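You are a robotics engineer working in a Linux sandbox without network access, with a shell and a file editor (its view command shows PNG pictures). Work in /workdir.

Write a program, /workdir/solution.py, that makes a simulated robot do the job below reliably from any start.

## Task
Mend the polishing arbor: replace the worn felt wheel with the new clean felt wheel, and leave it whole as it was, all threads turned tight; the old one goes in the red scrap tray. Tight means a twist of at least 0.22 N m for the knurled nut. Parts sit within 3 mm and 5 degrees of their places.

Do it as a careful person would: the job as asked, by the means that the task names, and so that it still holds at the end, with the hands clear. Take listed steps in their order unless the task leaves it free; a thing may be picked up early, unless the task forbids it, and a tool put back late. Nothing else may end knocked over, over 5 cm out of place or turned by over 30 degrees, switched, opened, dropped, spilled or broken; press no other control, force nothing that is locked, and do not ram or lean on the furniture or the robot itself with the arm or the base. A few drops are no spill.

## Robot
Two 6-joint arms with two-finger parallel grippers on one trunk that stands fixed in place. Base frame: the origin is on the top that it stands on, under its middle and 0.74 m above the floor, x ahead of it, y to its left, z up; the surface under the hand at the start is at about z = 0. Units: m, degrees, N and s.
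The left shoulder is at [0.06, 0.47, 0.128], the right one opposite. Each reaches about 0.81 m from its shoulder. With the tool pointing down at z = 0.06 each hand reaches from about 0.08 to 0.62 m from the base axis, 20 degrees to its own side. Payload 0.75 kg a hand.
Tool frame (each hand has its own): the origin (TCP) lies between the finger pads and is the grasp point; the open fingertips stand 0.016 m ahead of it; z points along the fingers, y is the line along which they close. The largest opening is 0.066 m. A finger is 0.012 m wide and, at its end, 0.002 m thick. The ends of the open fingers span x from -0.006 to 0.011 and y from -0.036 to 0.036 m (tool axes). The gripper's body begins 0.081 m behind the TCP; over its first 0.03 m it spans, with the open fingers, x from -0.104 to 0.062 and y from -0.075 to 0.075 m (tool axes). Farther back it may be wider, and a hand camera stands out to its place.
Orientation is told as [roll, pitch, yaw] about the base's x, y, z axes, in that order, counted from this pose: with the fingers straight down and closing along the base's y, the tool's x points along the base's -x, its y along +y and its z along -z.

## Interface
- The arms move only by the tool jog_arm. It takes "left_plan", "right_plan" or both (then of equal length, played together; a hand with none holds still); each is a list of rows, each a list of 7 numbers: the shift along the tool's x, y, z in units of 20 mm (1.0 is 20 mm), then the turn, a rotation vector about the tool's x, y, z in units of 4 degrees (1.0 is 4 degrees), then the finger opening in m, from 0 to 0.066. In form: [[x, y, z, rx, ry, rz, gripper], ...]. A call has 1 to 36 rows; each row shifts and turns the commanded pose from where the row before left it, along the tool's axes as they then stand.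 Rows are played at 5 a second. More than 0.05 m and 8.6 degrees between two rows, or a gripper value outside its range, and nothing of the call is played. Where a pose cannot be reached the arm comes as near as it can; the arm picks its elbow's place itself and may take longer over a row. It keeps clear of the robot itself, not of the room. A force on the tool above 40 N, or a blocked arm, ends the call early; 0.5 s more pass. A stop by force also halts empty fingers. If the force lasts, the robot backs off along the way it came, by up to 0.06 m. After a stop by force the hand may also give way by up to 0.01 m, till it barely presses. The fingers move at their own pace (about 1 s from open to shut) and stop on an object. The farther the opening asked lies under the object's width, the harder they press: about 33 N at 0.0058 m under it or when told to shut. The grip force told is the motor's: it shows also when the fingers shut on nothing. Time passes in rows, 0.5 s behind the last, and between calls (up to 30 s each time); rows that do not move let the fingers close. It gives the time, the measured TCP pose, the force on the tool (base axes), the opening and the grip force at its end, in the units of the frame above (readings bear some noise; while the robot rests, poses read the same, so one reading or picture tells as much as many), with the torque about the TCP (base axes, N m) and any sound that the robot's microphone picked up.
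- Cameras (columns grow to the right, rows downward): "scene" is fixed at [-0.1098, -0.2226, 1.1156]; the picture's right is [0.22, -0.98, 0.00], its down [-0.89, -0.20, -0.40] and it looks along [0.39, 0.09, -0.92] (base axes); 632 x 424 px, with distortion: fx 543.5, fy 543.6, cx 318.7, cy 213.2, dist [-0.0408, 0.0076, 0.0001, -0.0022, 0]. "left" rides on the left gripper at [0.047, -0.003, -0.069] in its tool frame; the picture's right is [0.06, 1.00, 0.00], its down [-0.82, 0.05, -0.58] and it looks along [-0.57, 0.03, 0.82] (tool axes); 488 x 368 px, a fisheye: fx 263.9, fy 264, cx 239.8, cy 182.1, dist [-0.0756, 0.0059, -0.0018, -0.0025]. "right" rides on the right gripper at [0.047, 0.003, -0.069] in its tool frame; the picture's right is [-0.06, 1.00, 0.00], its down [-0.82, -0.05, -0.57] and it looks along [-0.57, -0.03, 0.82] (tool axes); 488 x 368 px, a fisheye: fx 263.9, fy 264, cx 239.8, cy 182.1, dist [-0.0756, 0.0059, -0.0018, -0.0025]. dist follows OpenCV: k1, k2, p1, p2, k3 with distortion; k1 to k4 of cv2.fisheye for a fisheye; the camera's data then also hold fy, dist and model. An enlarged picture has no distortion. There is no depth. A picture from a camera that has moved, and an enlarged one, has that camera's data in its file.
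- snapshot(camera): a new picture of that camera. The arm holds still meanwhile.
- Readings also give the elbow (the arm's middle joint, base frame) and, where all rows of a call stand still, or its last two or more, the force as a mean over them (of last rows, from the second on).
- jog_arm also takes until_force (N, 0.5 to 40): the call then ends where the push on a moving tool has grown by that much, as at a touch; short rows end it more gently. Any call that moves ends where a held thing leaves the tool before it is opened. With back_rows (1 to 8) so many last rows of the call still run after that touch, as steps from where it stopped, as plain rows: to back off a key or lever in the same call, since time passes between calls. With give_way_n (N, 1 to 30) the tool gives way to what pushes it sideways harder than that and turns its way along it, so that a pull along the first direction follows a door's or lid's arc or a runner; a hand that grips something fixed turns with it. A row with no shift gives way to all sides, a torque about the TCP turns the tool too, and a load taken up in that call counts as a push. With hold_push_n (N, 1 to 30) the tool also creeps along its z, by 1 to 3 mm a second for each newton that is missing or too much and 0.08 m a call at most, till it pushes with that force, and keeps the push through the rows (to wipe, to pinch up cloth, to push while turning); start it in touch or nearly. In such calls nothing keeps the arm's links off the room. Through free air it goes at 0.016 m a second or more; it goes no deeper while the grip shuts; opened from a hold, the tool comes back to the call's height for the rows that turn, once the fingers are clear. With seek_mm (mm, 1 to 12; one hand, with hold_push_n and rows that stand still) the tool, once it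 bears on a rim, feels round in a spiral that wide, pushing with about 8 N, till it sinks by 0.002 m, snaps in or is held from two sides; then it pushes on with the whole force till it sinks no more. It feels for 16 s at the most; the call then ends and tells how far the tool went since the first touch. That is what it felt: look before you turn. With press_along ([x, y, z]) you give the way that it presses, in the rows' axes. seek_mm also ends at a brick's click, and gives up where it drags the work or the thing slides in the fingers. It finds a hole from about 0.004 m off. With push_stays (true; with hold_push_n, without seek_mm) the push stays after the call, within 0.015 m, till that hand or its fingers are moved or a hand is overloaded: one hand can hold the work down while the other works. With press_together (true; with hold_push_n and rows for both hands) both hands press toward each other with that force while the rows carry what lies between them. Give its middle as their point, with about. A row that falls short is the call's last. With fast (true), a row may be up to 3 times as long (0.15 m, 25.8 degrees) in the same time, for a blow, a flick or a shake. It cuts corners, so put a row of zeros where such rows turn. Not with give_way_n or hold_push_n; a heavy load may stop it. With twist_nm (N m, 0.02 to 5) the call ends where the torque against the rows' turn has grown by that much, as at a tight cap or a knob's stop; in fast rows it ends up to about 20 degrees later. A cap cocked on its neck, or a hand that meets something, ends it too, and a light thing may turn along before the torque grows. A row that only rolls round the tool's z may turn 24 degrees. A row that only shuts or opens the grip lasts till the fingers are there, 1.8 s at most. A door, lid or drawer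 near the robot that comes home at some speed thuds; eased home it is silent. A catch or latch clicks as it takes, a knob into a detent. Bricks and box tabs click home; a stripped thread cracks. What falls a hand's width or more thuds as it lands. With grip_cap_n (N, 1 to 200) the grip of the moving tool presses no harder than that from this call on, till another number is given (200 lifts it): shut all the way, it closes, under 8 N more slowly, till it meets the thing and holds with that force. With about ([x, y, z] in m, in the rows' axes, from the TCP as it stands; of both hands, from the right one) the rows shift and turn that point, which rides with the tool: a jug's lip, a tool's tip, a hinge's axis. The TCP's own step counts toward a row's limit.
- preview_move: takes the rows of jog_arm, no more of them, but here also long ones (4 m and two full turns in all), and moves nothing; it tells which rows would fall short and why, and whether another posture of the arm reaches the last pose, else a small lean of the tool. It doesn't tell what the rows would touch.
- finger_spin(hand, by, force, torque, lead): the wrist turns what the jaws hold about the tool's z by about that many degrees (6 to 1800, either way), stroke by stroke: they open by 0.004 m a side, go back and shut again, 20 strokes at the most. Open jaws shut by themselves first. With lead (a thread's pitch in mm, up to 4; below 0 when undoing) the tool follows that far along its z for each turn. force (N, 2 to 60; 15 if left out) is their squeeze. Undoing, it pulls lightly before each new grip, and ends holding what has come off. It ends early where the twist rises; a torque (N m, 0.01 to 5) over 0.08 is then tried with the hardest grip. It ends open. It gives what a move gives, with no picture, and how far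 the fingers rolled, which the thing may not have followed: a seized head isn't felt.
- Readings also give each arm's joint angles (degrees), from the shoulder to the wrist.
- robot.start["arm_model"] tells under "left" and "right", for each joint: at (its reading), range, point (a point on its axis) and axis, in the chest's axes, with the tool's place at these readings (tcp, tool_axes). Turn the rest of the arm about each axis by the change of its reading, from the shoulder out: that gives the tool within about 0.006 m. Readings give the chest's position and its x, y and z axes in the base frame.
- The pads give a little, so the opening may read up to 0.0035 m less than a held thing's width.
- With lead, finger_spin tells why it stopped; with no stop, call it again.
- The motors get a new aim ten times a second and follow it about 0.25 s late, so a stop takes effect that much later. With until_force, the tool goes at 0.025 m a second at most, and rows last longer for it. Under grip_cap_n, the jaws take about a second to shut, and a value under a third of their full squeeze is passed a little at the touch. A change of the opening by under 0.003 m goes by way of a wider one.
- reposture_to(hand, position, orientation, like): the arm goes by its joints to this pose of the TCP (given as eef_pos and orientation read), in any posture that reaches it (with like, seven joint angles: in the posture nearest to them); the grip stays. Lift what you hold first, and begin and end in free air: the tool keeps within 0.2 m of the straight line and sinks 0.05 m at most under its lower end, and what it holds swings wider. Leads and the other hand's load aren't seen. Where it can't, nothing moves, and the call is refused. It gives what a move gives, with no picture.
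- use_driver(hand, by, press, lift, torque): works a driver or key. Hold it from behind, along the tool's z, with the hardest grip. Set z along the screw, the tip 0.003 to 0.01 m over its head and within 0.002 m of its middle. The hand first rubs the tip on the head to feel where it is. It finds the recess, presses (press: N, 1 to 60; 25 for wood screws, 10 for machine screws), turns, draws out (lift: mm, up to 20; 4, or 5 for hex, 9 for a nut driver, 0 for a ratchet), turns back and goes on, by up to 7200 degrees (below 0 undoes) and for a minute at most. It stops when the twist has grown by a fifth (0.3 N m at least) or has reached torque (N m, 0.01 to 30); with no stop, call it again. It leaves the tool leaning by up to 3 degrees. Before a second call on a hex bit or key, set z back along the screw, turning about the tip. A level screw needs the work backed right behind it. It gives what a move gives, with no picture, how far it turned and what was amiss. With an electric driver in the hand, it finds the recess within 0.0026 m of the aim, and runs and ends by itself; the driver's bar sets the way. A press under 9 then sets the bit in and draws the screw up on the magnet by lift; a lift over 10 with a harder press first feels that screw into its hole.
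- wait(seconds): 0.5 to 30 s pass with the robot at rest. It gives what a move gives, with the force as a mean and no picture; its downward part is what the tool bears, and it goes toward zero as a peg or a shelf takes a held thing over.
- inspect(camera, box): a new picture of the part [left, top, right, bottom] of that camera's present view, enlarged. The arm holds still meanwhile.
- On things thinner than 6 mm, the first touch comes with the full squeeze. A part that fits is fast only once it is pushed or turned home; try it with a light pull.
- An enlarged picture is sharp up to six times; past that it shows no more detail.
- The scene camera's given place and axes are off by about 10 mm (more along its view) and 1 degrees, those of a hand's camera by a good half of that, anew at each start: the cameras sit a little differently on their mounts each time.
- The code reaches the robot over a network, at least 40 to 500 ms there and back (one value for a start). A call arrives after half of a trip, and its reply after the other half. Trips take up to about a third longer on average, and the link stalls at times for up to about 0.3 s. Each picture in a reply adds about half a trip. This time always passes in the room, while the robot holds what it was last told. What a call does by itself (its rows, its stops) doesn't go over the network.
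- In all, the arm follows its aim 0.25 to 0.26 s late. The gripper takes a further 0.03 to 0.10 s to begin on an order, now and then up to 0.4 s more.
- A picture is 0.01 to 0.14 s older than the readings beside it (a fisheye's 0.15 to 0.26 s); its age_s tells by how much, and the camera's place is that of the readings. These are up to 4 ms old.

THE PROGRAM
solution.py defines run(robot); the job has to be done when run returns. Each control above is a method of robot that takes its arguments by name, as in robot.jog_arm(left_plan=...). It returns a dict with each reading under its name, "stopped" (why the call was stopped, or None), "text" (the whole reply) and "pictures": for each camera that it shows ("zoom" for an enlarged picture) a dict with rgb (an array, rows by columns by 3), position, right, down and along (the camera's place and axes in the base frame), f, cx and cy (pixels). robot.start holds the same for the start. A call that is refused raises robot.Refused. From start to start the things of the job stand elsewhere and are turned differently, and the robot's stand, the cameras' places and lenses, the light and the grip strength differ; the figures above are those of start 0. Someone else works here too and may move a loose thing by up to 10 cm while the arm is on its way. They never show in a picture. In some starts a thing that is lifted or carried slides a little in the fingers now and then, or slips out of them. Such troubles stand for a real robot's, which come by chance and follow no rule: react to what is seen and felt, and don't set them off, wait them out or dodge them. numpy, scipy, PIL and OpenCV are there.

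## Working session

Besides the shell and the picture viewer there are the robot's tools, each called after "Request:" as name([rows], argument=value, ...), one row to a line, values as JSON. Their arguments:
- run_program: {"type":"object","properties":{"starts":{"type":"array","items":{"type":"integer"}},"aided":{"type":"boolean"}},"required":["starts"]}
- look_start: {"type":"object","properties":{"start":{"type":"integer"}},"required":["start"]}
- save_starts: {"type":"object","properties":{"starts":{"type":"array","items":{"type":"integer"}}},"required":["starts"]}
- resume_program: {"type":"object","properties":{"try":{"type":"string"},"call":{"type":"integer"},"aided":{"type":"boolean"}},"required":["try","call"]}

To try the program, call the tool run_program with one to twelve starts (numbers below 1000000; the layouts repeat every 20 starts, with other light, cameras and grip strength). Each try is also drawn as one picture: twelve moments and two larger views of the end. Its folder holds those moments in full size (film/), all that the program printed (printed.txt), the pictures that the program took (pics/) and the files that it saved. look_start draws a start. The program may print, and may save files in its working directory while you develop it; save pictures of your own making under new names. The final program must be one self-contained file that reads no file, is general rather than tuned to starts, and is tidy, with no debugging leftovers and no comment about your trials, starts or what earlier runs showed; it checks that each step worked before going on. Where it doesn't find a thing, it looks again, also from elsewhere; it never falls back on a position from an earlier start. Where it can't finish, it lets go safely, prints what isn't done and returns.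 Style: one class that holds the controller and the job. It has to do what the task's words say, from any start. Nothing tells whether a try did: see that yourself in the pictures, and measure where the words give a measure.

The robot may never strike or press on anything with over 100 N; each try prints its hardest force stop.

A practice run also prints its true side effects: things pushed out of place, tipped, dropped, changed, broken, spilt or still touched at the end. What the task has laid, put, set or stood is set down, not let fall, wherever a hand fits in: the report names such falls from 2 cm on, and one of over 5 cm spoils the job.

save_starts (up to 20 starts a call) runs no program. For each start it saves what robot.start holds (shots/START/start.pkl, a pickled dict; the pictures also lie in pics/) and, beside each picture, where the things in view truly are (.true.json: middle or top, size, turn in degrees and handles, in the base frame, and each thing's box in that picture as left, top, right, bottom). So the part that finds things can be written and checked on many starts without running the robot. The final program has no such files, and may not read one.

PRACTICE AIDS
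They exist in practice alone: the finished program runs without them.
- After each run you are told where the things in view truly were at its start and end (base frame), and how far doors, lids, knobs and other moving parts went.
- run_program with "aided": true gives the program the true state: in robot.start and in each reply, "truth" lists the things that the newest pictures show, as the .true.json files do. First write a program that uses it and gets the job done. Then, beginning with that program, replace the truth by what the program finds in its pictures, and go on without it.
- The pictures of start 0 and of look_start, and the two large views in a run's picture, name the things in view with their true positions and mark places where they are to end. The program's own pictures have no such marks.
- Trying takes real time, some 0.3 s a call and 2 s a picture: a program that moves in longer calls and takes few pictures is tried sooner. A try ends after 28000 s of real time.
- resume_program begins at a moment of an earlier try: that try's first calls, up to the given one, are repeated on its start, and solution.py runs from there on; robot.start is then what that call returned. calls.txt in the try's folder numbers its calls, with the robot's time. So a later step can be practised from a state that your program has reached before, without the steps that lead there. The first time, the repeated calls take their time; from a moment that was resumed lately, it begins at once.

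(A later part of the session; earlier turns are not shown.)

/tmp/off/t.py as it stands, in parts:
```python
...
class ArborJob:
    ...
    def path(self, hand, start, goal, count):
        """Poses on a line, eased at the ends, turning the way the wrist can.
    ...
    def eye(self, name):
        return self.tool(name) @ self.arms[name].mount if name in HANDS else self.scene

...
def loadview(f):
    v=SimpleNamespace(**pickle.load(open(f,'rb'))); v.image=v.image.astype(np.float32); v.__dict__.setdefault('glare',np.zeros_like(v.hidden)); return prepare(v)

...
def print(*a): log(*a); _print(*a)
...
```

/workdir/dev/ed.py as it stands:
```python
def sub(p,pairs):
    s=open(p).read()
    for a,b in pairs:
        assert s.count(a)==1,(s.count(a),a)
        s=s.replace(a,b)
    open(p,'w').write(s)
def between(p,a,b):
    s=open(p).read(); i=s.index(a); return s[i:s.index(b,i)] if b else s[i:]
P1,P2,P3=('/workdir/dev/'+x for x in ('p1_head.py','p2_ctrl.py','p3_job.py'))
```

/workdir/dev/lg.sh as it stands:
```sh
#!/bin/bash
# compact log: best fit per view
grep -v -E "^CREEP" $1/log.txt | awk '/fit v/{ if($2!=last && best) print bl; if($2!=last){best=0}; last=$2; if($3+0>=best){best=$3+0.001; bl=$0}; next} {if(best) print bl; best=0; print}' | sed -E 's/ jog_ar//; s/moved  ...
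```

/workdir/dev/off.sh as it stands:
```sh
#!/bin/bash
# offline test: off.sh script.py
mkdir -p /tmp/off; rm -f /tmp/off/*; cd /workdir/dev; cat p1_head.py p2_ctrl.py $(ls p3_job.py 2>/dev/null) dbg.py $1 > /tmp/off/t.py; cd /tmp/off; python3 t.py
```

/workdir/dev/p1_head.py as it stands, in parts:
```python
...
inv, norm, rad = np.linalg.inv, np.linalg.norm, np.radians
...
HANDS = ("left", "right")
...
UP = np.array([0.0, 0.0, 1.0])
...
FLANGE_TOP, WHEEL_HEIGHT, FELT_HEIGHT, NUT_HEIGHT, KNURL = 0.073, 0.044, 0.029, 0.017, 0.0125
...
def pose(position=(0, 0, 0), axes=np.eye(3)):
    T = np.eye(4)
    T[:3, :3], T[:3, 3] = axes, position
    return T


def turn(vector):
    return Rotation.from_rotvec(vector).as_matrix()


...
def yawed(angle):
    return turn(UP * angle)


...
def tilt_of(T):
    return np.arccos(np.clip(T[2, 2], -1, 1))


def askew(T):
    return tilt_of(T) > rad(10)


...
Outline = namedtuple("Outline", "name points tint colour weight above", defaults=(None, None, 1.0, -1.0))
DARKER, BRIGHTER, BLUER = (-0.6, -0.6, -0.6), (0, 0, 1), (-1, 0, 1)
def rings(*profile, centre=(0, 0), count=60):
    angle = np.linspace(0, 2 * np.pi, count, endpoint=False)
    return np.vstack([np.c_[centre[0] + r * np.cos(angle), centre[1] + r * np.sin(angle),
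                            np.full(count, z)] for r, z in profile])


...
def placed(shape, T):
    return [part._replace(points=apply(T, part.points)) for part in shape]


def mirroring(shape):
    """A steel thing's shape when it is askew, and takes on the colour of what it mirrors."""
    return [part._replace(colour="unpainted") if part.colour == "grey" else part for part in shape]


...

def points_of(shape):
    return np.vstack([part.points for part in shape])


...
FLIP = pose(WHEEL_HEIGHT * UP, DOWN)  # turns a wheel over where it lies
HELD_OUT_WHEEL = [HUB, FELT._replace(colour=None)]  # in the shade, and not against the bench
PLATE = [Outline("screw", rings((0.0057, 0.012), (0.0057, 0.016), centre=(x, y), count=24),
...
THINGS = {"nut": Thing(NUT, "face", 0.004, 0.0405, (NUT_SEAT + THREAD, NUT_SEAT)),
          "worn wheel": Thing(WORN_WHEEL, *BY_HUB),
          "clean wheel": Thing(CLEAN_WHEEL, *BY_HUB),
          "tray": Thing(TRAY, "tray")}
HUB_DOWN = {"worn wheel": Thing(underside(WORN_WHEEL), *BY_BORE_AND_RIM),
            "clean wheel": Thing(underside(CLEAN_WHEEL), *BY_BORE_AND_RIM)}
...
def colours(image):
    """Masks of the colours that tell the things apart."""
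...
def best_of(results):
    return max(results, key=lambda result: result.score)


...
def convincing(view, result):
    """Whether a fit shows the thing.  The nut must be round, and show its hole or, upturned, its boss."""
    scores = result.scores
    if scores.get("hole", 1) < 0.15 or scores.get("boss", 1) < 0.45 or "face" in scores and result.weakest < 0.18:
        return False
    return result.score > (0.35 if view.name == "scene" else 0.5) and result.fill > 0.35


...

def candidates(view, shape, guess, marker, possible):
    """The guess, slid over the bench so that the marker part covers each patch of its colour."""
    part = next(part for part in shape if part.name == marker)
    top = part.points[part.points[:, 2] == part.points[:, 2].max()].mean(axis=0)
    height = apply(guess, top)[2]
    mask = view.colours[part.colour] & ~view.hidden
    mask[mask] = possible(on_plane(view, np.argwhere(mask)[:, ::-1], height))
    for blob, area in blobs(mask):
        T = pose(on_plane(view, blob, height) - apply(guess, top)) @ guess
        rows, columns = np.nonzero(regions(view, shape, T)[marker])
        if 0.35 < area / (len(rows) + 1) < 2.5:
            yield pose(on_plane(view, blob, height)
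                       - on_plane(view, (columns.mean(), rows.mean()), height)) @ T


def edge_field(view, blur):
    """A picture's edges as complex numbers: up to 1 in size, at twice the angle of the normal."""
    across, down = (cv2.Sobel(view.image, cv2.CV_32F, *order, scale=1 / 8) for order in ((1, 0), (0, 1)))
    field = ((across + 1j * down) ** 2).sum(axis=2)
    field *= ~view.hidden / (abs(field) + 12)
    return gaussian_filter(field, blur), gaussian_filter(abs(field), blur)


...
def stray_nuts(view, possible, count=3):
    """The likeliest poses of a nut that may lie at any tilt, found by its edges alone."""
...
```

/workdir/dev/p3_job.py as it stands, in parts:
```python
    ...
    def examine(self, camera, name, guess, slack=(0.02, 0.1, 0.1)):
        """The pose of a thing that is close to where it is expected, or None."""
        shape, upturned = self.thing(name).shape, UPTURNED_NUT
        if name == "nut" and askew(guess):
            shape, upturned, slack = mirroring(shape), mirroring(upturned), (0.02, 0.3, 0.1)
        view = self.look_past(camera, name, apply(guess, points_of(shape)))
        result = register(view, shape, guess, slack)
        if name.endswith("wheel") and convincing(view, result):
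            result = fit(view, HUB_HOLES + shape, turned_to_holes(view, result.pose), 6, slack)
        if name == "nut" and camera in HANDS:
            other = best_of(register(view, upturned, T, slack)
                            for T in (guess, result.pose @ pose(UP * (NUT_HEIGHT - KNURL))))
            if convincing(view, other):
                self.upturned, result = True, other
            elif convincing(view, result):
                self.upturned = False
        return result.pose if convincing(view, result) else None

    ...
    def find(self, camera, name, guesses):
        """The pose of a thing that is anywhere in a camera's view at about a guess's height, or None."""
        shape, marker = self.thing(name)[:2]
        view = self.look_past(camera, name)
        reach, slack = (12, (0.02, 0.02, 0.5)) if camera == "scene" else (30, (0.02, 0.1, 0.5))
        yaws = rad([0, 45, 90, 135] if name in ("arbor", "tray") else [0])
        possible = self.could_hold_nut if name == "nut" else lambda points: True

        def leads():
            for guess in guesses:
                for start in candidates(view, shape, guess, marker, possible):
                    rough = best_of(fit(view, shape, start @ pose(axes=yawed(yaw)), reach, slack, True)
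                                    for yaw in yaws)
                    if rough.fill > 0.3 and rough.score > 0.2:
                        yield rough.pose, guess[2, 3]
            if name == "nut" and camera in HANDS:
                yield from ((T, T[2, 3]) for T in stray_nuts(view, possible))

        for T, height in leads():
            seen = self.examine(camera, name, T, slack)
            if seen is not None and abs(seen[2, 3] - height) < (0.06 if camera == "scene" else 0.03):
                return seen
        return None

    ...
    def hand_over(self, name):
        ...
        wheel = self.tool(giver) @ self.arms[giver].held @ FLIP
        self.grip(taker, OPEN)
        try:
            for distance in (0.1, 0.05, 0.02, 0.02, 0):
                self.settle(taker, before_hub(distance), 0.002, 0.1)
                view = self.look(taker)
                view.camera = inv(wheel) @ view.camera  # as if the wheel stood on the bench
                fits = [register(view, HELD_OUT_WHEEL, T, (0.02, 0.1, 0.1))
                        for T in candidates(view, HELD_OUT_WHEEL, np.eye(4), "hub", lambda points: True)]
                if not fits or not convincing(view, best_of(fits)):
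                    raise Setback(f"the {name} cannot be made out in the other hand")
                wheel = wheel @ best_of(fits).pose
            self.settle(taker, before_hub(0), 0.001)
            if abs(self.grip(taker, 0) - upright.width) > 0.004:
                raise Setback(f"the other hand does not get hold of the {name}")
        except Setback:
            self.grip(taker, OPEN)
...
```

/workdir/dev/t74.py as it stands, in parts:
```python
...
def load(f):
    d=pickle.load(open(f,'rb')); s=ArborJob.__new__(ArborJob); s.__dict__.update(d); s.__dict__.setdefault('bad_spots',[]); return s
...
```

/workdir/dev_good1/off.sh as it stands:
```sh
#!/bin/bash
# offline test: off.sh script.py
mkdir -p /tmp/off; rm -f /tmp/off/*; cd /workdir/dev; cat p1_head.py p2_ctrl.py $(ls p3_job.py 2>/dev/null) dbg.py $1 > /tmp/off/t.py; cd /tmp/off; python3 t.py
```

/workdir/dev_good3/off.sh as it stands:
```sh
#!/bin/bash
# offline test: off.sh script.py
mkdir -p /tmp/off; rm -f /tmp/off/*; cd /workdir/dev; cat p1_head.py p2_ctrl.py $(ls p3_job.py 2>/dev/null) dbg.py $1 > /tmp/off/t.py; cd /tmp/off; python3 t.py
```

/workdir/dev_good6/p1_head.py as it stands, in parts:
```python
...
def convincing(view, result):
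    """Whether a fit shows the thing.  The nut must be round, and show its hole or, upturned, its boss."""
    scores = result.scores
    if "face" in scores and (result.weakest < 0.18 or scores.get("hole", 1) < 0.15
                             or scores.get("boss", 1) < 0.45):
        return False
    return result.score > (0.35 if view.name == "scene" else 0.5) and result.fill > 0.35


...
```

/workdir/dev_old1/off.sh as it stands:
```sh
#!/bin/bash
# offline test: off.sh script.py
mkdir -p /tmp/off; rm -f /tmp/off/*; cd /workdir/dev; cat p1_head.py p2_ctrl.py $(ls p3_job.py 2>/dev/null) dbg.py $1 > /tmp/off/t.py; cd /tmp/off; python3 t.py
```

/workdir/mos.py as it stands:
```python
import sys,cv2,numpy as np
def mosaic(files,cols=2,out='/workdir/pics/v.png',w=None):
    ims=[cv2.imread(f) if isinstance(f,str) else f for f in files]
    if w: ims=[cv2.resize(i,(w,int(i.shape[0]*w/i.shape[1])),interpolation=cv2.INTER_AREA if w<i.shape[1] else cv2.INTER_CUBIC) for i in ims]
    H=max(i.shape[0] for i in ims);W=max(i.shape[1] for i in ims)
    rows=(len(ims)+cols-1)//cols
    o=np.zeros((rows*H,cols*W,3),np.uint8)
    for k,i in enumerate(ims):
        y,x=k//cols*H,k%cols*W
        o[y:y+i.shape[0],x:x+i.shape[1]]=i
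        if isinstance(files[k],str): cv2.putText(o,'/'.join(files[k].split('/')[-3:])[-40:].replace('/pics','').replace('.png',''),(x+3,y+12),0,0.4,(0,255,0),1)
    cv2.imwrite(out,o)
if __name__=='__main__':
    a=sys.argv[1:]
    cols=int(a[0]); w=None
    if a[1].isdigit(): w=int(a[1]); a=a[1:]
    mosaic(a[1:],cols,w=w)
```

View /workdir/pics/v.png

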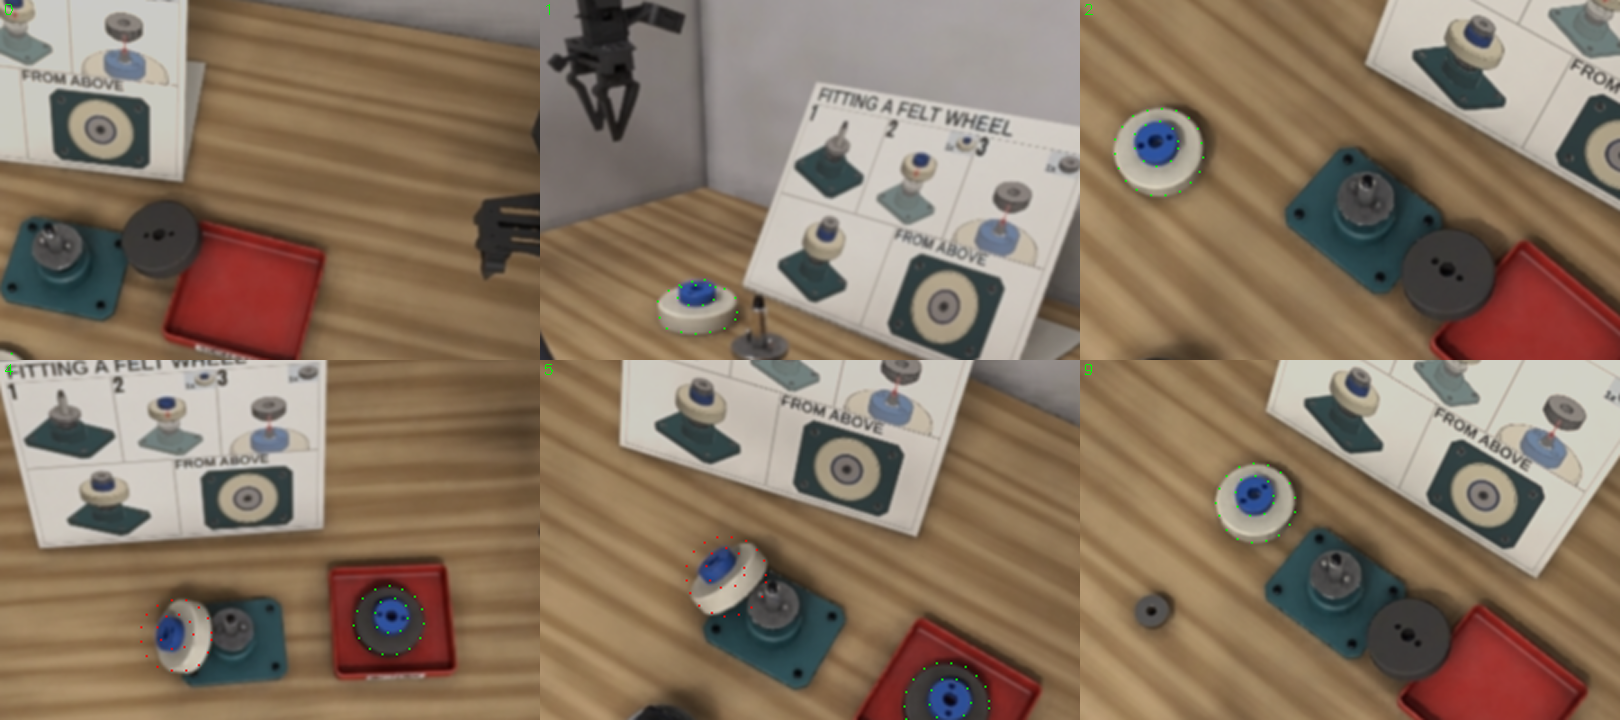

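```bash
cd /workdir/runs; ../dev/lg.sh 066_start2 | sed -n '/INJECT/,$p' | grep -v '^#' | awk '$3>0.3 || !/fit/' | head -30; echo; ../dev/lg.sh 066_start1 | sed -n '/INJECT/,$p' | grep -v '^#' | awk '$3>0.3 || !/fit/' | head -60
```

```text
INJECT worn wheel off 35 still
Setback: dropped on purpose.
RECOVER
== saved recover152 at call 152
 fit v171 0.68 hub:0.74 felt:0.66 fill 0.02 0.9 4.5 -10.0 deg -0.1 0.6 1.3
 fit v177 0.89 hole:1.00 felt:0.85 fill 0.87 -2.9 -37.9 6.6 deg -12.7 -2.6 -10.7
 fit v178 0.78 hole:0.14 felt:0.89 fill 0.95 -1.2 -0.1 1.1 deg -0.6 1.4 -1.9
 fit v177 0.60 felt:0.60 fill 0.89 -25.1 9.3 -8.9 deg 3.9 4.7 -2.3
 fit v179 0.97 felt:0.97 fill 0.96 2.2 -3.5 0.9 deg -3.9 -2.1 3.5
 fit v182 0.68 hub:0.81 felt:0.58 fill 0.05 4.3 11.3 -8.1 deg -1.5 0.6 -34.8
 fit v183 0.87 hole:0.81 felt:0.89 fill 0.86 -1.7 -13.4 3.2 deg -13.6 1.5 6.7
 fit v184 0.91 felt:0.91 fill 0.98 -0.1 -0.1 0.2 deg -0.6 0.1 0.3
 fit v188 0.59 hole:0.88 felt:0.50 fill 0.74 3.2 -8.1 4.6 deg -3.4 4.3 5.9
 fit v189 0.74 hole:0.07 felt:0.89 fill 0.85 3.9 -8.9 5.1 deg -8.6 -3.8 5.1
 fit v188 0.54 hole:0.81 felt:0.35 fill 0.28 -8.6 -5.4 -7.1 deg 0.2 -1.6 -4.1
 fit v192 0.65 hub:0.88 felt:0.50 fill 0.04 2.3 -7.9 4.8 deg 2.1 0.3 12.4
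 fit v193 0.79 hole:1.00 felt:0.74 fill 0.84 1.3 -12.2 4.7 deg -11.0 -0.4 -12.4
 fit v195 0.74 hole:0.19 felt:0.84 fill 0.13 0.0 -0.0 0.1 deg -2.0 -1.1 -2.4
 fit v193 0.46 hole:0.56 felt:0.41 fill 0.25 4.9 -9.5 5.7 deg 2.7 -9.1 4.4
 fit v199 0.83 hole:0.63 felt:0.88 fill 0.93 1.7 -12.2 5.8 deg -13.6 -2.8 -12.7
 fit v200 0.90 felt:0.90 fill 0.98 -1.5 0.0 1.9 deg 0.5 1.8 -1.1
 fit v199 0.31 felt:0.39 fill 0.92 1.6 44.3 14.0 deg 9.0 -4.6 1.9
 fit v204 1.00 hub:0.93 felt:1.00 fill 0.01 10.2 8.3 -7.3 deg -0.8 0.1 1.4
 fit v205 0.40 hole:0.10 felt:0.47 fill 0.85 3.6 -10.9 8.9 deg 8.6 -2.2 -22.7
 fit v206 0.45 hole:0.15 felt:0.54 fill 0.88 -1.5 1.3 0.7 deg 3.5 4.1 -0.7
 fit v205 0.31 felt:0.31 fill 0.94 -14.5 6.7 19.5 deg 4.2 -3.7 4.6
 fit v205 0.80 hole:0.94 felt:0.75 fill 0.85 -7.0 -43.4 2.6 deg -12.9 -1.0 -2.1
 fit v208 0.78 hole:0.12 felt:0.89 fill 0.87 -2.8 -0.3 3.3 deg -1.1 2.0 1.2
 fit v212 0.94 hub:0.97 felt:0.93 fill 0.06 -1.9 -1.1 0.5 deg -1.5 2.2 -1.7
 fit v213 0.42 hole:0.31 felt:0.46 fill 0.30 2.8 15.2 11.2 deg -6.6 11.3 -4.8

INJECT worn wheel off 27 still
Setback: dropped on purpose.
RECOVER
== saved recover138 at call 138
 fit v147 0.66 hub:0.50 felt:0.76 fill 0.02 1.3 4.4 -3.3 deg 1.2 0.0 -5.6
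 fit v154 0.76 hub:0.67 felt:0.81 fill 0.01 0.3 1.1 -1.1 deg -0.0 0.3 0.5
 fit v157 0.74 hub:0.75 felt:0.74 fill 0.02 5.0 6.5 -3.2 deg -0.7 0.3 3.6
 fit v158 0.39 hole:0.56 felt:0.33 fill 0.67 4.6 -23.4 0.5 deg -1.2 0.2 3.4
 fit v159 0.76 hole:0.03 felt:0.86 fill 0.89 -0.0 -0.1 -0.5 deg -12.0 0.9 1.7
 fit v162 0.81 hub:0.81 felt:0.81 fill 0.02 2.4 9.5 -4.7 deg -0.7 0.2 3.0
 fit v163 0.62 felt:0.62 fill 0.55 -11.4 -4.5 0.2 deg 5.5 6.7 -2.4
 fit v164 0.96 felt:0.96 fill 0.44 -3.4 4.7 -12.0 deg -4.8 -4.5 2.0
 fit v163 0.84 hole:1.00 felt:0.76 fill 0.71 -3.1 -37.1 6.0 deg -11.8 -1.2 -10.2
 fit v165 0.75 hole:0.05 felt:0.90 fill 0.85 -1.5 -2.0 2.9 deg -1.2 1.2 1.3
 fit v163 0.39 hole:0.25 felt:0.46 fill 0.10 -16.5 5.3 8.2 deg 7.6 -8.4 9.8
 fit v173 0.69 felt:0.69 fill 0.61 -3.0 -7.4 21.1 deg -7.3 0.8 -0.1
 fit v178 0.42 hole:0.44 felt:0.41 fill 0.18 17.0 31.5 6.0 deg 6.0 4.7 12.6
 fit v182 0.50 felt:0.62 fill 0.98 17.8 0.2 19.5 deg 4.2 -3.0 -6.0
 fit v192 0.86 hub:0.79 felt:0.90 fill 0.00 -0.0 0.1 -1.5 deg 0.1 1.2 16.3
 fit v193 0.62 felt:0.62 fill 0.55 -9.7 -4.8 6.7 deg -6.2 -2.6 14.8
 fit v195 1.00 felt:1.00 fill 0.44 -12.5 -6.2 -17.9 deg 6.2 4.4 -8.3
 fit v193 0.43 hole:0.31 felt:0.49 fill 0.18 -9.5 -7.9 5.6 deg -4.1 -9.7 2.8
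 fit v202 0.70 hub:0.77 felt:0.67 fill 0.05 -2.1 -0.3 -0.8 deg -0.3 2.5 -17.0
 fit v207 0.97 hub:0.95 felt:0.98 fill 0.07 -1.2 -0.2 0.0 deg 0.2 0.8 -2.2
 fit v208 0.76 hole:0.81 felt:0.74 fill 0.79 5.1 -39.1 9.9 deg -12.6 1.2 2.2
 fit v209 0.68 hole:0.23 felt:0.75 fill 0.82 -0.2 -1.6 -0.2 deg -0.3 0.2 -1.3
NOTE worn wheel [268.2 -48.8 9.7] tilt 14.0 yaw -83.5 
PICK worn wheel hub down [268. -49. 10.] tilt 14
 fit v215 0.76 hole:0.15 felt:0.87 fill 0.10 -0.0 0.0 -0.0 deg 0.8 -1.1 -0.5
 fit v219 0.75 hole:0.49 felt:0.81 fill 0.07 0.1 -0.3 -1.4 deg 1.2 -0.7 -0.9
 fit v224 0.43 hole:0.69 felt:0.32 fill 0.67 11.5 -17.4 -14.1 deg -0.3 0.2 22.4
 fit v225 0.35 hole:0.15 felt:0.38 fill 0.94 5.2 -15.1 0.2 deg -12.2 0.4 3.5
 fit v224 0.31 hole:0.25 felt:0.34 fill 0.14 -9.7 5.6 5.3 deg -0.3 -0.3 1.3
 fit v226 0.77 hub:0.75 felt:0.78 fill 0.02 6.1 7.9 -4.2 deg -0.6 0.1 5.1
 fit v229 0.33 hole:0.44 felt:0.28 fill 0.72 -14.4 25.5 14.2 deg 3.8 7.1 -18.6
 fit v229 0.55 felt:0.55 fill 0.00 -8.3 -0.5 6.5 deg -5.6 -2.4 3.3
 fit v231 0.84 hub:0.76 felt:0.88 fill 0.00 -0.1 0.2 -1.7 deg 0.0 1.0 12.9
 fit v240 0.68 hub:0.58 felt:0.74 fill 0.04 -2.3 -0.7 -2.1 deg -0.6 3.4 -14.8
 fit v243 0.78 hole:0.56 felt:0.89 fill 0.78 4.8 -37.7 10.4 deg -11.0 1.5 -5.8
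 fit v244 0.68 hole:0.18 felt:0.76 fill 0.83 -0.0 -0.1 -0.0 deg -2.0 -1.3 -3.3
NOTE worn wheel [268. -48.8 9. ] tilt 14.0 yaw -83.1 
 fit v248 0.78 hole:0.17 felt:0.88 fill 0.09 0.8 -0.3 -0.3 deg 0.9 -0.5 2.3
 fit v252 0.75 hole:0.40 felt:0.83 fill 0.07 0.6 -0.3 -0.6 deg 1.1 -1.1 -1.8
 fit v258 0.41 hole:0.75 felt:0.28 fill 0.65 7.8 -20.7 -2.5 deg -1.1 -0.2 2.3
 fit v259 0.76 hole:0.14 felt:0.85 fill 0.89 0.1 -0.0 -0.6 deg -12.1 1.7 4.5
 fit v258 0.32 hole:0.44 felt:0.26 fill 0.11 8.0 -0.5 -0.5 deg 0.2 -0.2 -5.3
 fit v260 0.79 hub:0.75 felt:0.82 fill 0.02 7.1 9.0 -4.7 deg -0.6 -0.1 12.4
 fit v263 0.40 hole:0.50 felt:0.34 fill 0.71 -4.9 14.8 -0.8 deg -2.5 2.2 -20.7
 fit v263 0.58 felt:0.58 fill 0.67 -14.3 0.4 -0.3 deg -1.9 0.4 -10.3
 fit v265 0.93 felt:0.97 fill 0.62 -3.4 -1.4 -4.4 deg 2.2 1.8 -1.2
 fit v263 0.42 hole:0.19 felt:0.53 fill 0.20 -3.6 -9.7 0.0 deg -4.7 -9.2 -10.7
 fit v266 0.77 hub:0.68 felt:0.82 fill 0.00 -0.2 0.1 -1.7 deg -0.1 1.3 14.5
 fit v273 0.45 felt:0.45 fill 0.40 -1.3 -13.8 3.8 deg 0.1 -3.2 4.2
 fit v276 0.72 hub:0.73 felt:0.72 fill 0.04 -2.1 -0.9 -2.8 deg 0.7 3.5 -5.4
 fit v279 0.80 hole:0.94 felt:0.74 fill 0.79 5.3 -38.9 10.2 deg -12.8 2.0 8.6
 fit v280 0.68 hole:0.20 felt:0.75 fill 0.83 -0.2 -1.9 -0.7 deg 0.2 1.2 3.8
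NOTE worn wheel [268.6 -48.7 9.6] tilt 14.0 yaw 96.9 
 fit v284 0.75 hole:0.17 felt:0.85 fill 0.09 0.3 -0.3 -0.8 deg 0.8 -1.1 -0.5
 fit v288 0.75 hole:0.27 felt:0.85 fill 0.07 0.1 -0.4 -1.0 deg 0.9 -0.6 0.4
 fit v294 0.43 hole:0.81 felt:0.26 fill 0.72 15.1 -24.1 -13.2 deg -1.2 1.0 -15.5
```

```bash
cd /workdir/runs; python3 /workdir/mos.py 4 400 066_start2/v178_*.png 066_start2/v184_*.png 066_start2/v179_*.png 066_start2/v195_*.png 066_start1/v159_*.png 066_start1/v215_*.png 066_start1/v219_*.png 066_start1/v164_*.png
```

```text
(no output)
```

View /workdir/pics/v.png

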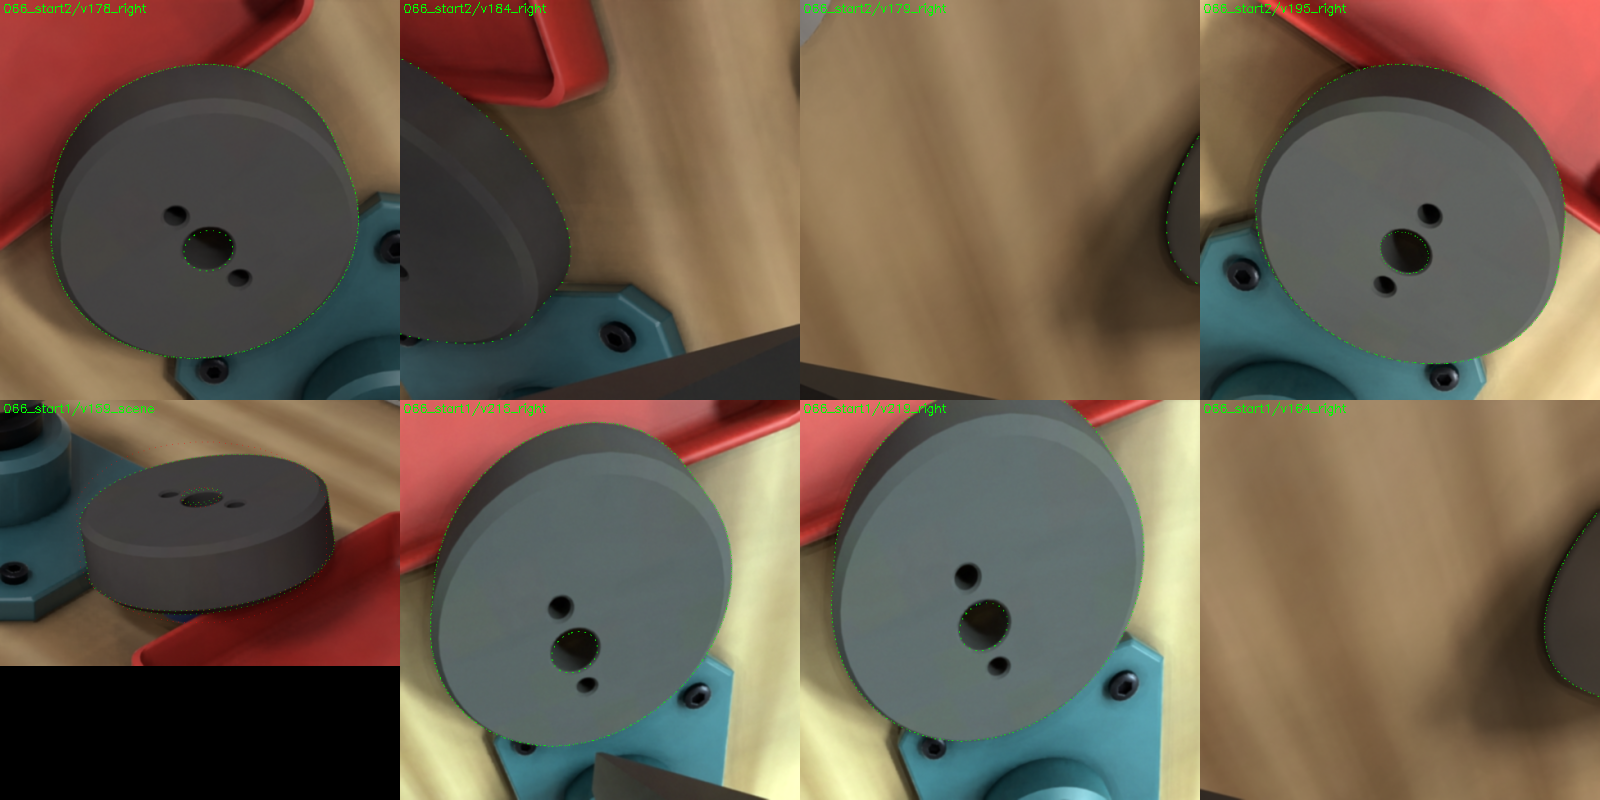

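```bash
cd /workdir/dev; python3 - <<'EOF'
from ed import *
sub(P1,[
(between(P1,'def mirroring(shape):','def points_of('),
'''def recoloured(shape, **colours):
    return [part._replace(colour=colours.get(part.colour, part.colour)) for part in shape]


def underside(wheel):
    """A wheel's shape when it lies hub down."""
    hub, felt = placed(wheel, FLIP)
    return [Outline("mouth", rings((0.0087, WHEEL_HEIGHT)), DARKER),
            Outline("middle", rings((0.02, WHEEL_HEIGHT)), None, felt.colour, 0.0),
            felt, Outline("hub", hub.points, weight=0.0)]


'''),
('''HELD_OUT_WHEEL = [''','''LEANING = [pose(0.035 * UP, yawed(heading) @ turn([0, rad(45), 0])) for heading in rad(range(0, 360, 30))]
HELD_OUT_WHEEL = ['''),
('''    if scores.get("hole", 1) < 0.15 or scores.get("boss", 1) < 0.45 or "face" in scores and result.weakest < 0.18:
        return False
''','''    if "face" in scores and (result.weakest < 0.18 or scores.get("hole", 1) < 0.15
                             or scores.get("boss", 1) < 0.45):
        return False
'''),
])
sub(P3,[
('''        if name == "nut" and askew(guess):
            shape, upturned, slack = mirroring(shape), mirroring(upturned), (0.02, 0.3, 0.1)
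''','''        if name == "nut" and askew(guess):  # it takes on the colour of what it mirrors
            shape, upturned = (recoloured(side, grey="unpainted") for side in (shape, upturned))
            slack = 0.02, 0.3, 0.1
        if name in self.hub_down:  # dark felt that fills the picture is exposed lighter
            shape = recoloured(shape, dark="grey")
'''),
(between(P3,'        def leads():','        for T, height in leads():'),
'''        def promising(rough):
            return rough.fill > 0.3 and rough.score > 0.2 and rough.scores.get("mouth", 1) > 0.5

        def leads():
            for guess in guesses:
                for start in candidates(view, shape, guess, marker, possible):
                    rough = best_of(fit(view, shape, start @ pose(axes=yawed(yaw)), reach, slack, True)
                                    for yaw in yaws)
                    if promising(rough):
                        yield rough.pose, guess[2, 3]
            if name == "nut" and camera in HANDS:
                yield from ((T, T[2, 3]) for T in stray_nuts(view, possible))
            if name.endswith("wheel"):
                roughs = [fit(view, shape, start, reach, (0.02, 0.2, 0.1), True) for guess in LEANING
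                          for start in candidates(view, shape, guess, marker, possible)]
                if any(map(promising, roughs)):
                    yield best_of(filter(promising, roughs)).pose, LEANING[0][2, 3]

'''),
])
EOF
cat > t77.py <<'EOF'
import glob,time
from multiprocessing import Pool
fit=_fit
def wide(f):
    v=pickle.load(open(f,'rb')); return v['f']<(600 if v['name']=='scene' else 345)
def job(a):
    f,name,down=a
    view=loadview(f); th=(HUB_DOWN if down else THINGS)[name]; shape,marker=th[:2]
    reach, slack = (12, (0.02, 0.02, 0.5)) if view.name == "scene" else (30, (0.02, 0.1, 0.5))
    pr=lambda r: r.fill > 0.3 and r.score > 0.2 and r.scores.get("mouth", 1) > 0.5
    t=time.process_time()
    A=[r for r in (fit(view,shape,s,reach,slack,True) for s in candidates(view,shape,np.eye(4),marker,lambda p:True)) if pr(r)]
    B=[r for r in (fit(view,shape,s,reach,(0.02,0.2,0.1),True) for g in LEANING for s in candidates(view,shape,g,marker,lambda p:True)) if pr(r)]
    d=lambda r:'%.2f m%.2f f%.2f %s t%.0f'%(r.score,r.scores.get('mouth',0),r.fill,(r.pose[:3,3]*1e3).round().astype(int),np.degrees(tilt_of(r.pose)))
    return f"{f[14:]:26s} {view.name[0]} {'down' if down else 'up  '} {time.process_time()-t:4.1f}s A: {' | '.join(map(d,A))}  B: {d(best_of(B)) if B else ''}" if A or B else None
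if __name__=='__main__':
    J=[]
    for s,lo,hi,name in ((0,140,215,'worn wheel'),(1,140,200,'worn wheel'),(2,150,230,'worn wheel'),(4,215,290,'clean wheel'),(5,222,300,'clean wheel')):
        for f in sorted(glob.glob(f'/workdir/runs/066_start{s}/v???.pkl')):
            if lo<int(f[-7:-4])<hi and wide(f): J+=[(f,name,0),(f,name,1)]
    print(len(J))
    with Pool(min(8,os.cpu_count())) as P:
        last=None
        for o in P.imap(job,J):
            if o and o[27:]!=last: print(o)
EOF
nproc; time ./off.sh t77.py
```

```text
2
226
066_start0/v152.pkl        l down  2.1s A: 0.75 m0.75 f0.89 [365   2   6] t12  B: 0.77 m0.81 f0.89 [364   3   6] t11
066_start0/v155.pkl        s down  1.4s A:   B: 0.43 m0.62 f0.79 [349  32  16] t34
066_start0/v156.pkl        s down  1.3s A:   B: 0.51 m0.75 f0.82 [344  19  11] t26
066_start0/v169.pkl        l down  2.2s A:   B: 0.48 m0.69 f0.78 [782 392  25] t53
066_start0/v170.pkl        l down  2.4s A:   B: 0.48 m0.69 f0.76 [781 398  28] t55
066_start0/v188.pkl        l down  4.8s A: 0.82 m0.88 f0.84 [360  -4   7] t14  B: 0.90 m0.94 f0.84 [359  -3   9] t15
066_start0/v189.pkl        l down  4.8s A: 0.76 m0.81 f0.84 [358  -3   9] t15  B: 0.88 m0.88 f0.85 [359  -3   8] t15
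066_start0/v195.pkl        r down  3.3s A: 0.83 m0.81 f0.70 [376 -22  -8] t19  B: 0.51 m0.81 f0.58 [345 -44  20] t23
066_start0/v196.pkl        r down  3.0s A: 0.81 m0.75 f0.71 [375 -22  -8] t19  B: 0.44 m0.75 f0.61 [359 -33   6] t15
066_start1/v147.pkl        r down  1.9s A:   B: 0.40 m0.53 f0.56 [510  -7  28] t39
066_start1/v154.pkl        r down  2.5s A:   B: 0.43 m0.81 f0.95 [ 63 396  56] t69
066_start1/v157.pkl        s down  1.7s A: 0.36 m0.62 f0.66 [280 -31   0] t1  B: 0.84 m0.94 f0.73 [240 -74  30] t52
066_start1/v158.pkl        s down  1.7s A:   B: 0.93 m1.00 f0.74 [241 -74  30] t52
066_start1/v162.pkl        r down  2.0s A: 0.88 m0.88 f0.73 [268 -48   8] t12  B: 0.55 m0.56 f0.61 [257 -31  22] t21
066_start1/v163.pkl        r down  2.1s A:   B: 0.50 m0.56 f0.59 [257 -32  22] t20
066_start1/v177.pkl        r down  1.0s A:   B: 0.37 m0.62 f0.41 [19 48 27] t28
066_start1/v178.pkl        r down  1.0s A:   B: 0.43 m0.62 f0.48 [29 34 46] t35
066_start1/v192.pkl        l down  2.9s A: 0.53 m0.56 f0.74 [252  50  26] t12  B: 0.53 m0.69 f0.80 [234  56  76] t50
066_start1/v193.pkl        l down  3.2s A:   B: 0.52 m0.56 f0.59 [241  48  21] t40
066_start1/v198.pkl        l down  0.8s A:   B: 0.29 m0.69 f0.64 [-554 -459   68] t53
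066_start2/v161.pkl        r down  2.8s A: 0.79 m0.88 f0.84 [ 303 -156    5] t16  B: 0.86 m1.00 f0.84 [ 302 -155    5] t15
066_start2/v168.pkl        r down  2.8s A: 0.81 m0.94 f0.85 [ 304 -155    4] t14 | 0.40 m0.56 f0.37 [313 -14  -4] t5  B: 0.85 m0.88 f0.85 [ 306 -156    5] t16
066_start2/v171.pkl        s down  3.2s A:   B: 0.96 m1.00 f0.87 [ 306 -153   -1] t16
066_start2/v172.pkl        s down  2.5s A:   B: 0.88 m0.94 f0.88 [ 305 -152   -1] t14
066_start2/v176.pkl        r down  2.6s A: 0.85 m0.94 f0.87 [ 302 -151    7] t13  B: 0.92 m0.94 f0.88 [ 302 -151    7] t14
066_start2/v177.pkl        r down  2.6s A: 0.86 m0.94 f0.87 [ 302 -151    7] t13  B: 0.90 m0.94 f0.87 [ 302 -151    7] t14
066_start2/v182.pkl        r down  2.0s A: 0.87 m0.94 f0.85 [ 300 -154    3] t13  B: 0.90 m0.88 f0.85 [ 299 -155    4] t14
066_start2/v183.pkl        r down  2.2s A: 0.79 m0.75 f0.85 [ 299 -154    3] t13  B: 0.91 m0.88 f0.85 [ 299 -155    4] t14
066_start2/v187.pkl        r down  1.9s A: 0.59 m0.62 f0.76 [ 301 -139    6] t6  B: 0.90 m0.94 f0.82 [ 303 -144    6] t11
066_start2/v188.pkl        r down  2.1s A: 0.70 m0.62 f0.76 [ 301 -139    5] t6  B: 0.94 m1.00 f0.82 [ 303 -146    7] t12
066_start2/v192.pkl        r down  2.7s A: 0.86 m0.94 f0.85 [ 302 -148    4] t11  B: 0.84 m0.94 f0.85 [ 302 -148    4] t11
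066_start2/v193.pkl        r down  2.9s A: 0.81 m0.94 f0.84 [ 302 -148    4] t11  B: 0.79 m0.94 f0.84 [ 302 -148    4] t11
066_start2/v198.pkl        r down  2.3s A: 0.90 m0.81 f0.93 [ 300 -150    5] t13  B: 0.93 m0.86 f0.93 [ 300 -150    5] t13
066_start2/v199.pkl        r down  2.4s A: 0.92 m0.90 f0.93 [ 301 -150    5] t13  B: 0.91 m0.86 f0.92 [ 301 -150    5] t13
066_start2/v204.pkl        r down  3.5s A: 0.85 m0.88 f0.86 [ 301 -154    3] t13  B: 0.90 m1.00 f0.86 [ 301 -155    3] t14
066_start2/v205.pkl        r down  3.1s A: 0.85 m1.00 f0.86 [ 302 -155    3] t14  B: 0.95 m1.00 f0.86 [ 301 -155    3] t15
066_start2/v225.pkl        l down  3.1s A: 0.67 m0.69 f0.73 [ 307 -160   21] t16  B: 
066_start2/v226.pkl        l down  3.0s A: 0.69 m0.75 f0.73 [ 306 -161   20] t15  B: 0.62 m0.81 f0.46 [-308 -107   18] t44
066_start4/v222.pkl        l up    1.1s A: 0.90 m0.00 f0.91 [308  75  39] t52  B: 0.95 m0.00 f0.91 [308  75  39] t52
066_start4/v230.pkl        l up    1.1s A: 0.92 m0.00 f0.90 [308  75  39] t52  B: 0.93 m0.00 f0.90 [308  75  39] t52
066_start4/v234.pkl        s up    1.1s A: 0.28 m0.00 f0.56 [321  98   4] t0  B: 0.85 m0.00 f0.71 [310  75  39] t52
066_start4/v234.pkl        s down  2.2s A:   B: 0.55 m0.75 f0.80 [505   1  55] t58
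066_start4/v236.pkl        s up    0.9s A: 0.32 m0.00 f0.56 [320  98   8] t0  B: 0.93 m0.00 f0.71 [310  75  40] t52
066_start4/v236.pkl        s down  2.1s A:   B: 0.64 m0.69 f0.75 [492 -12  27] t38
066_start4/v241.pkl        l up    1.1s A: 0.59 m0.00 f0.49 [315  81  31] t16  B: 0.95 m0.00 f0.84 [311  77  39] t52
066_start4/v241.pkl        l down  1.7s A:   B: 0.55 m0.88 f0.68 [509 -48  40] t62
066_start4/v243.pkl        l up    1.1s A: 0.58 m0.00 f0.49 [314  81  31] t15  B: 0.94 m0.00 f0.84 [311  77  38] t52
066_start4/v243.pkl        l down  1.7s A:   B: 0.52 m0.62 f0.68 [515 -53  39] t68
066_start4/v248.pkl        l up    0.6s A: 0.21 m0.00 f0.30 [339  88  13] t2  B: 0.90 m0.00 f0.61 [315  72  43] t52
066_start4/v250.pkl        l up    0.6s A: 0.25 m0.00 f0.31 [340  87  11] t3  B: 0.90 m0.00 f0.61 [313  73  44] t52
066_start4/v254.pkl        l up    1.0s A: 0.45 m0.00 f0.62 [305  68  -7] t10 | 0.37 m0.00 f0.60 [ 993 -315    5] t6  B: 0.91 m0.00 f0.81 [308  78  36] t51
066_start4/v257.pkl        l up    1.0s A: 0.47 m0.00 f0.61 [305  68  -9] t9 | 0.43 m0.00 f0.62 [ 991 -313    4] t5  B: 0.87 m0.00 f0.81 [307  78  35] t51
066_start4/v257.pkl        l down  0.6s A:   B: 0.41 m0.56 f0.77 [308  96  53] t44
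066_start4/v260.pkl        l up    0.8s A: 0.53 m0.00 f0.40 [312  87  40] t6  B: 0.90 m0.00 f0.73 [310  76  39] t53
066_start4/v262.pkl        l up    0.8s A:   B: 0.94 m0.00 f0.72 [310  76  38] t52
066_start4/v262.pkl        l down  2.8s A:   B: 0.79 m0.56 f0.32 [311  90  29] t3
066_start4/v268.pkl        l up    0.6s A: 0.89 m0.00 f0.83 [313  75  41] t52  B: 0.95 m0.00 f0.84 [313  74  41] t52
066_start4/v270.pkl        l up    0.6s A: 0.87 m0.00 f0.84 [313  74  41] t52  B: 0.92 m0.00 f0.84 [313  74  41] t52
066_start4/v274.pkl        l up    0.5s A:   B: 0.89 m0.00 f0.75 [313  74  40] t52
066_start4/v274.pkl        l down  1.1s A: 0.46 m0.62 f0.78 [575 -44   9] t8  B: 0.54 m0.56 f0.68 [567 -43  22] t52
066_start4/v276.pkl        l up    0.6s A: 0.23 m0.00 f0.48 [331  78   5] t9  B: 0.87 m0.00 f0.76 [313  75  39] t51
066_start4/v282.pkl        r down  1.5s A:   B: 0.40 m0.56 f0.76 [510  31  27] t64
066_start4/v283.pkl        r down  1.4s A:   B: 0.44 m0.69 f0.70 [500  24  38] t67
066_start5/v230.pkl        l up    1.1s A: 0.85 m0.00 f0.90 [212  28  38] t49  B: 0.94 m0.00 f0.91 [212  28  38] t49
066_start5/v238.pkl        l up    1.1s A: 0.87 m0.00 f0.89 [212  27  38] t49  B: 0.92 m0.00 f0.89 [212  27  38] t49
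066_start5/v242.pkl        s up    0.9s A: 0.23 m0.00 f0.46 [225  52   8] t0  B: 0.97 m0.00 f0.71 [216  32  31] t49
066_start5/v242.pkl        s down  2.0s A:   B: 0.61 m0.62 f0.34 [202  14  31] t49
066_start5/v244.pkl        s up    1.0s A: 0.25 m0.00 f0.46 [226  52   7] t0  B: 0.97 m0.00 f0.70 [215  32  33] t49
066_start5/v244.pkl        s down  2.0s A: 0.39 m0.56 f0.48 [221  44  -1] t0  B: 0.63 m0.62 f0.35 [205  16  25] t48
066_start5/v248.pkl        l up    0.3s A:   B: 0.47 m0.00 f0.56 [755 -50  46] t62
066_start5/v249.pkl        l up    0.4s A:   B: 0.30 m0.00 f0.61 [768 -64  36] t38
066_start5/v262.pkl        l up    1.0s A: 0.25 m0.00 f0.52 [210  23  19] t12  B: 0.85 m0.00 f0.63 [213  27  42] t50
066_start5/v262.pkl        l down  1.7s A: 0.49 m0.62 f0.37 [196  10   6] t9 | 0.53 m0.88 f0.32 [-270 -102  -20] t11  B: 0.58 m0.94 f0.37 [-191  -47   20] t54
066_start5/v264.pkl        l up    1.1s A: 0.33 m0.00 f0.46 [211  22  10] t14  B: 0.88 m0.00 f0.62 [212  26  41] t51
066_start5/v264.pkl        l down  1.7s A: 0.47 m0.62 f0.34 [-262  -96  -17] t9  B: 0.48 m0.69 f0.41 [-222  -51   38] t53
066_start5/v269.pkl        l up    0.6s A: 0.86 m0.00 f0.75 [214  27  40] t49  B: 0.93 m0.00 f0.75 [214  27  41] t49
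066_start5/v269.pkl        l down  2.1s A:   B: 0.29 m0.56 f0.35 [-522   12   43] t35
066_start5/v271.pkl        l up    0.6s A: 0.87 m0.00 f0.76 [214  27  41] t49  B: 0.90 m0.00 f0.76 [214  27  41] t49
066_start5/v276.pkl        l up    0.6s A: 0.49 m0.00 f0.56 [227  29  -3] t6  B: 0.92 m0.00 f0.80 [213  29  37] t48
066_start5/v278.pkl        l up    0.6s A: 0.57 m0.00 f0.58 [231  27 -12] t10  B: 0.92 m0.00 f0.82 [213  29  37] t48
066_start5/v283.pkl        r down  1.1s A:   B: 0.35 m0.56 f0.75 [411  21  34] t49
066_start5/v284.pkl        r down  1.1s A:   B: 0.64 m0.56 f0.85 [438  46  10] t61
066_start5/v299.pkl        r down  1.9s A:   B: 0.39 m0.62 f0.44 [206  29  22] t26
real	2m25.550s
user	4m37.101s
sys	0m1.898s
```

```bash
cd /workdir/dev; python3 - <<'EOF'
from ed import *
sub(P1,[
('''LEANING = [pose(0.035 * UP, yawed(heading) @ turn([0, rad(45), 0])) for heading in rad(range(0, 360, 30))]
''',''),
('def candidates(view, shape, guess, marker, possible):','def candidates(view, shape, guess, marker, possible=lambda points: True):'),
('''def edge_field(view, blur):''','''def fallen_wheels(view, shape, marker):
    """The likeliest pose of a wheel that may lean on something, if there is a clear one."""
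    guesses = [np.eye(4)] + [pose(0.035 * UP, yawed(heading) @ turn([0, rad(45), 0]))
                             for heading in rad(range(0, 360, 30))]
    results = [fit(view, shape, start, 12 if view.name == "scene" else 30, (0.02, 0.2, 0.1), True)
               for guess in guesses for start in candidates(view, shape, guess, marker)]
    clear = [result for result in results
             if result.score > 0.7 and result.fill > 0.5 and result.scores.get("mouth", 1) > 0.7]
    return [best_of(clear).pose] if clear else []


def edge_field(view, blur):'''),
])
sub(P3,[
(between(P3,'        def promising(rough):','        for T, height in leads():'),
'''        def leads():
            for guess in [] if name in self.hub_down else guesses:
                for start in candidates(view, shape, guess, marker, possible):
                    rough = best_of(fit(view, shape, start @ pose(axes=yawed(yaw)), reach, slack, True)
                                    for yaw in yaws)
                    if rough.fill > 0.3 and rough.score > 0.2:
                        yield rough.pose, guess[2, 3]
            if name == "nut" and camera in HANDS:
                yield from ((T, T[2, 3]) for T in stray_nuts(view, possible))
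            if name.endswith("wheel"):
                yield from ((T, T[2, 3]) for T in fallen_wheels(view, shape, marker))

'''),
('np.eye(4), "hub", lambda points: True)]','np.eye(4), "hub")]'),
])
EOF
cat > t78.py <<'EOF'
import glob,time
from multiprocessing import Pool
fit=_fit
def wide(f):
    v=pickle.load(open(f,'rb')); return v['f']<(600 if v['name']=='scene' else 345)
def job(a):
    f,name=a
    view=loadview(f); out=[]
    for down in (0,1):
        th=(HUB_DOWN if down else THINGS)[name]
        for T in fallen_wheels(view,*th[:2]):
            if down or askew(T): out.append(f"{f[14:]:26s} {view.name[0]} {name} {'down' if down else 'up'} {(T[:3,3]*1e3).round().astype(int)} t{np.degrees(tilt_of(T)):.0f}")
    return out
if __name__=='__main__':
    rng=np.random.default_rng(0); J=[]
    fs=[f for f in sorted(glob.glob('/workdir/runs/06[23]_*/v???.pkl')+glob.glob('/workdir/runs/054_*/v???.pkl')) if '7115' not in f]
    fs=[f for f in fs if (int(f[-7:-4])==6 or int(f[-7:-4])>12) and os.path.exists(f[:-4]+'_scene.png') and wide(f)][::1]
    fs=[fs[i] for i in rng.permutation(len(fs))[:60]]
    hs=[f for f in sorted(glob.glob('/workdir/runs/063_start7103/v???.pkl'))[:110] if wide(f)]
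    J=[(f,n) for f in fs+hs[::2] for n in HUB_DOWN]
    print(len(fs),len(hs),len(J))
    with Pool(2) as P:
        for o in P.imap(job,J):
            for l in o: print(l)
EOF
time ./off.sh t78.py
```

```text
41 25 108
063_start7102/v006.pkl     s worn wheel down [297 690  39] t35
real	2m39.816s
user	5m7.255s
sys	0m2.869s
```

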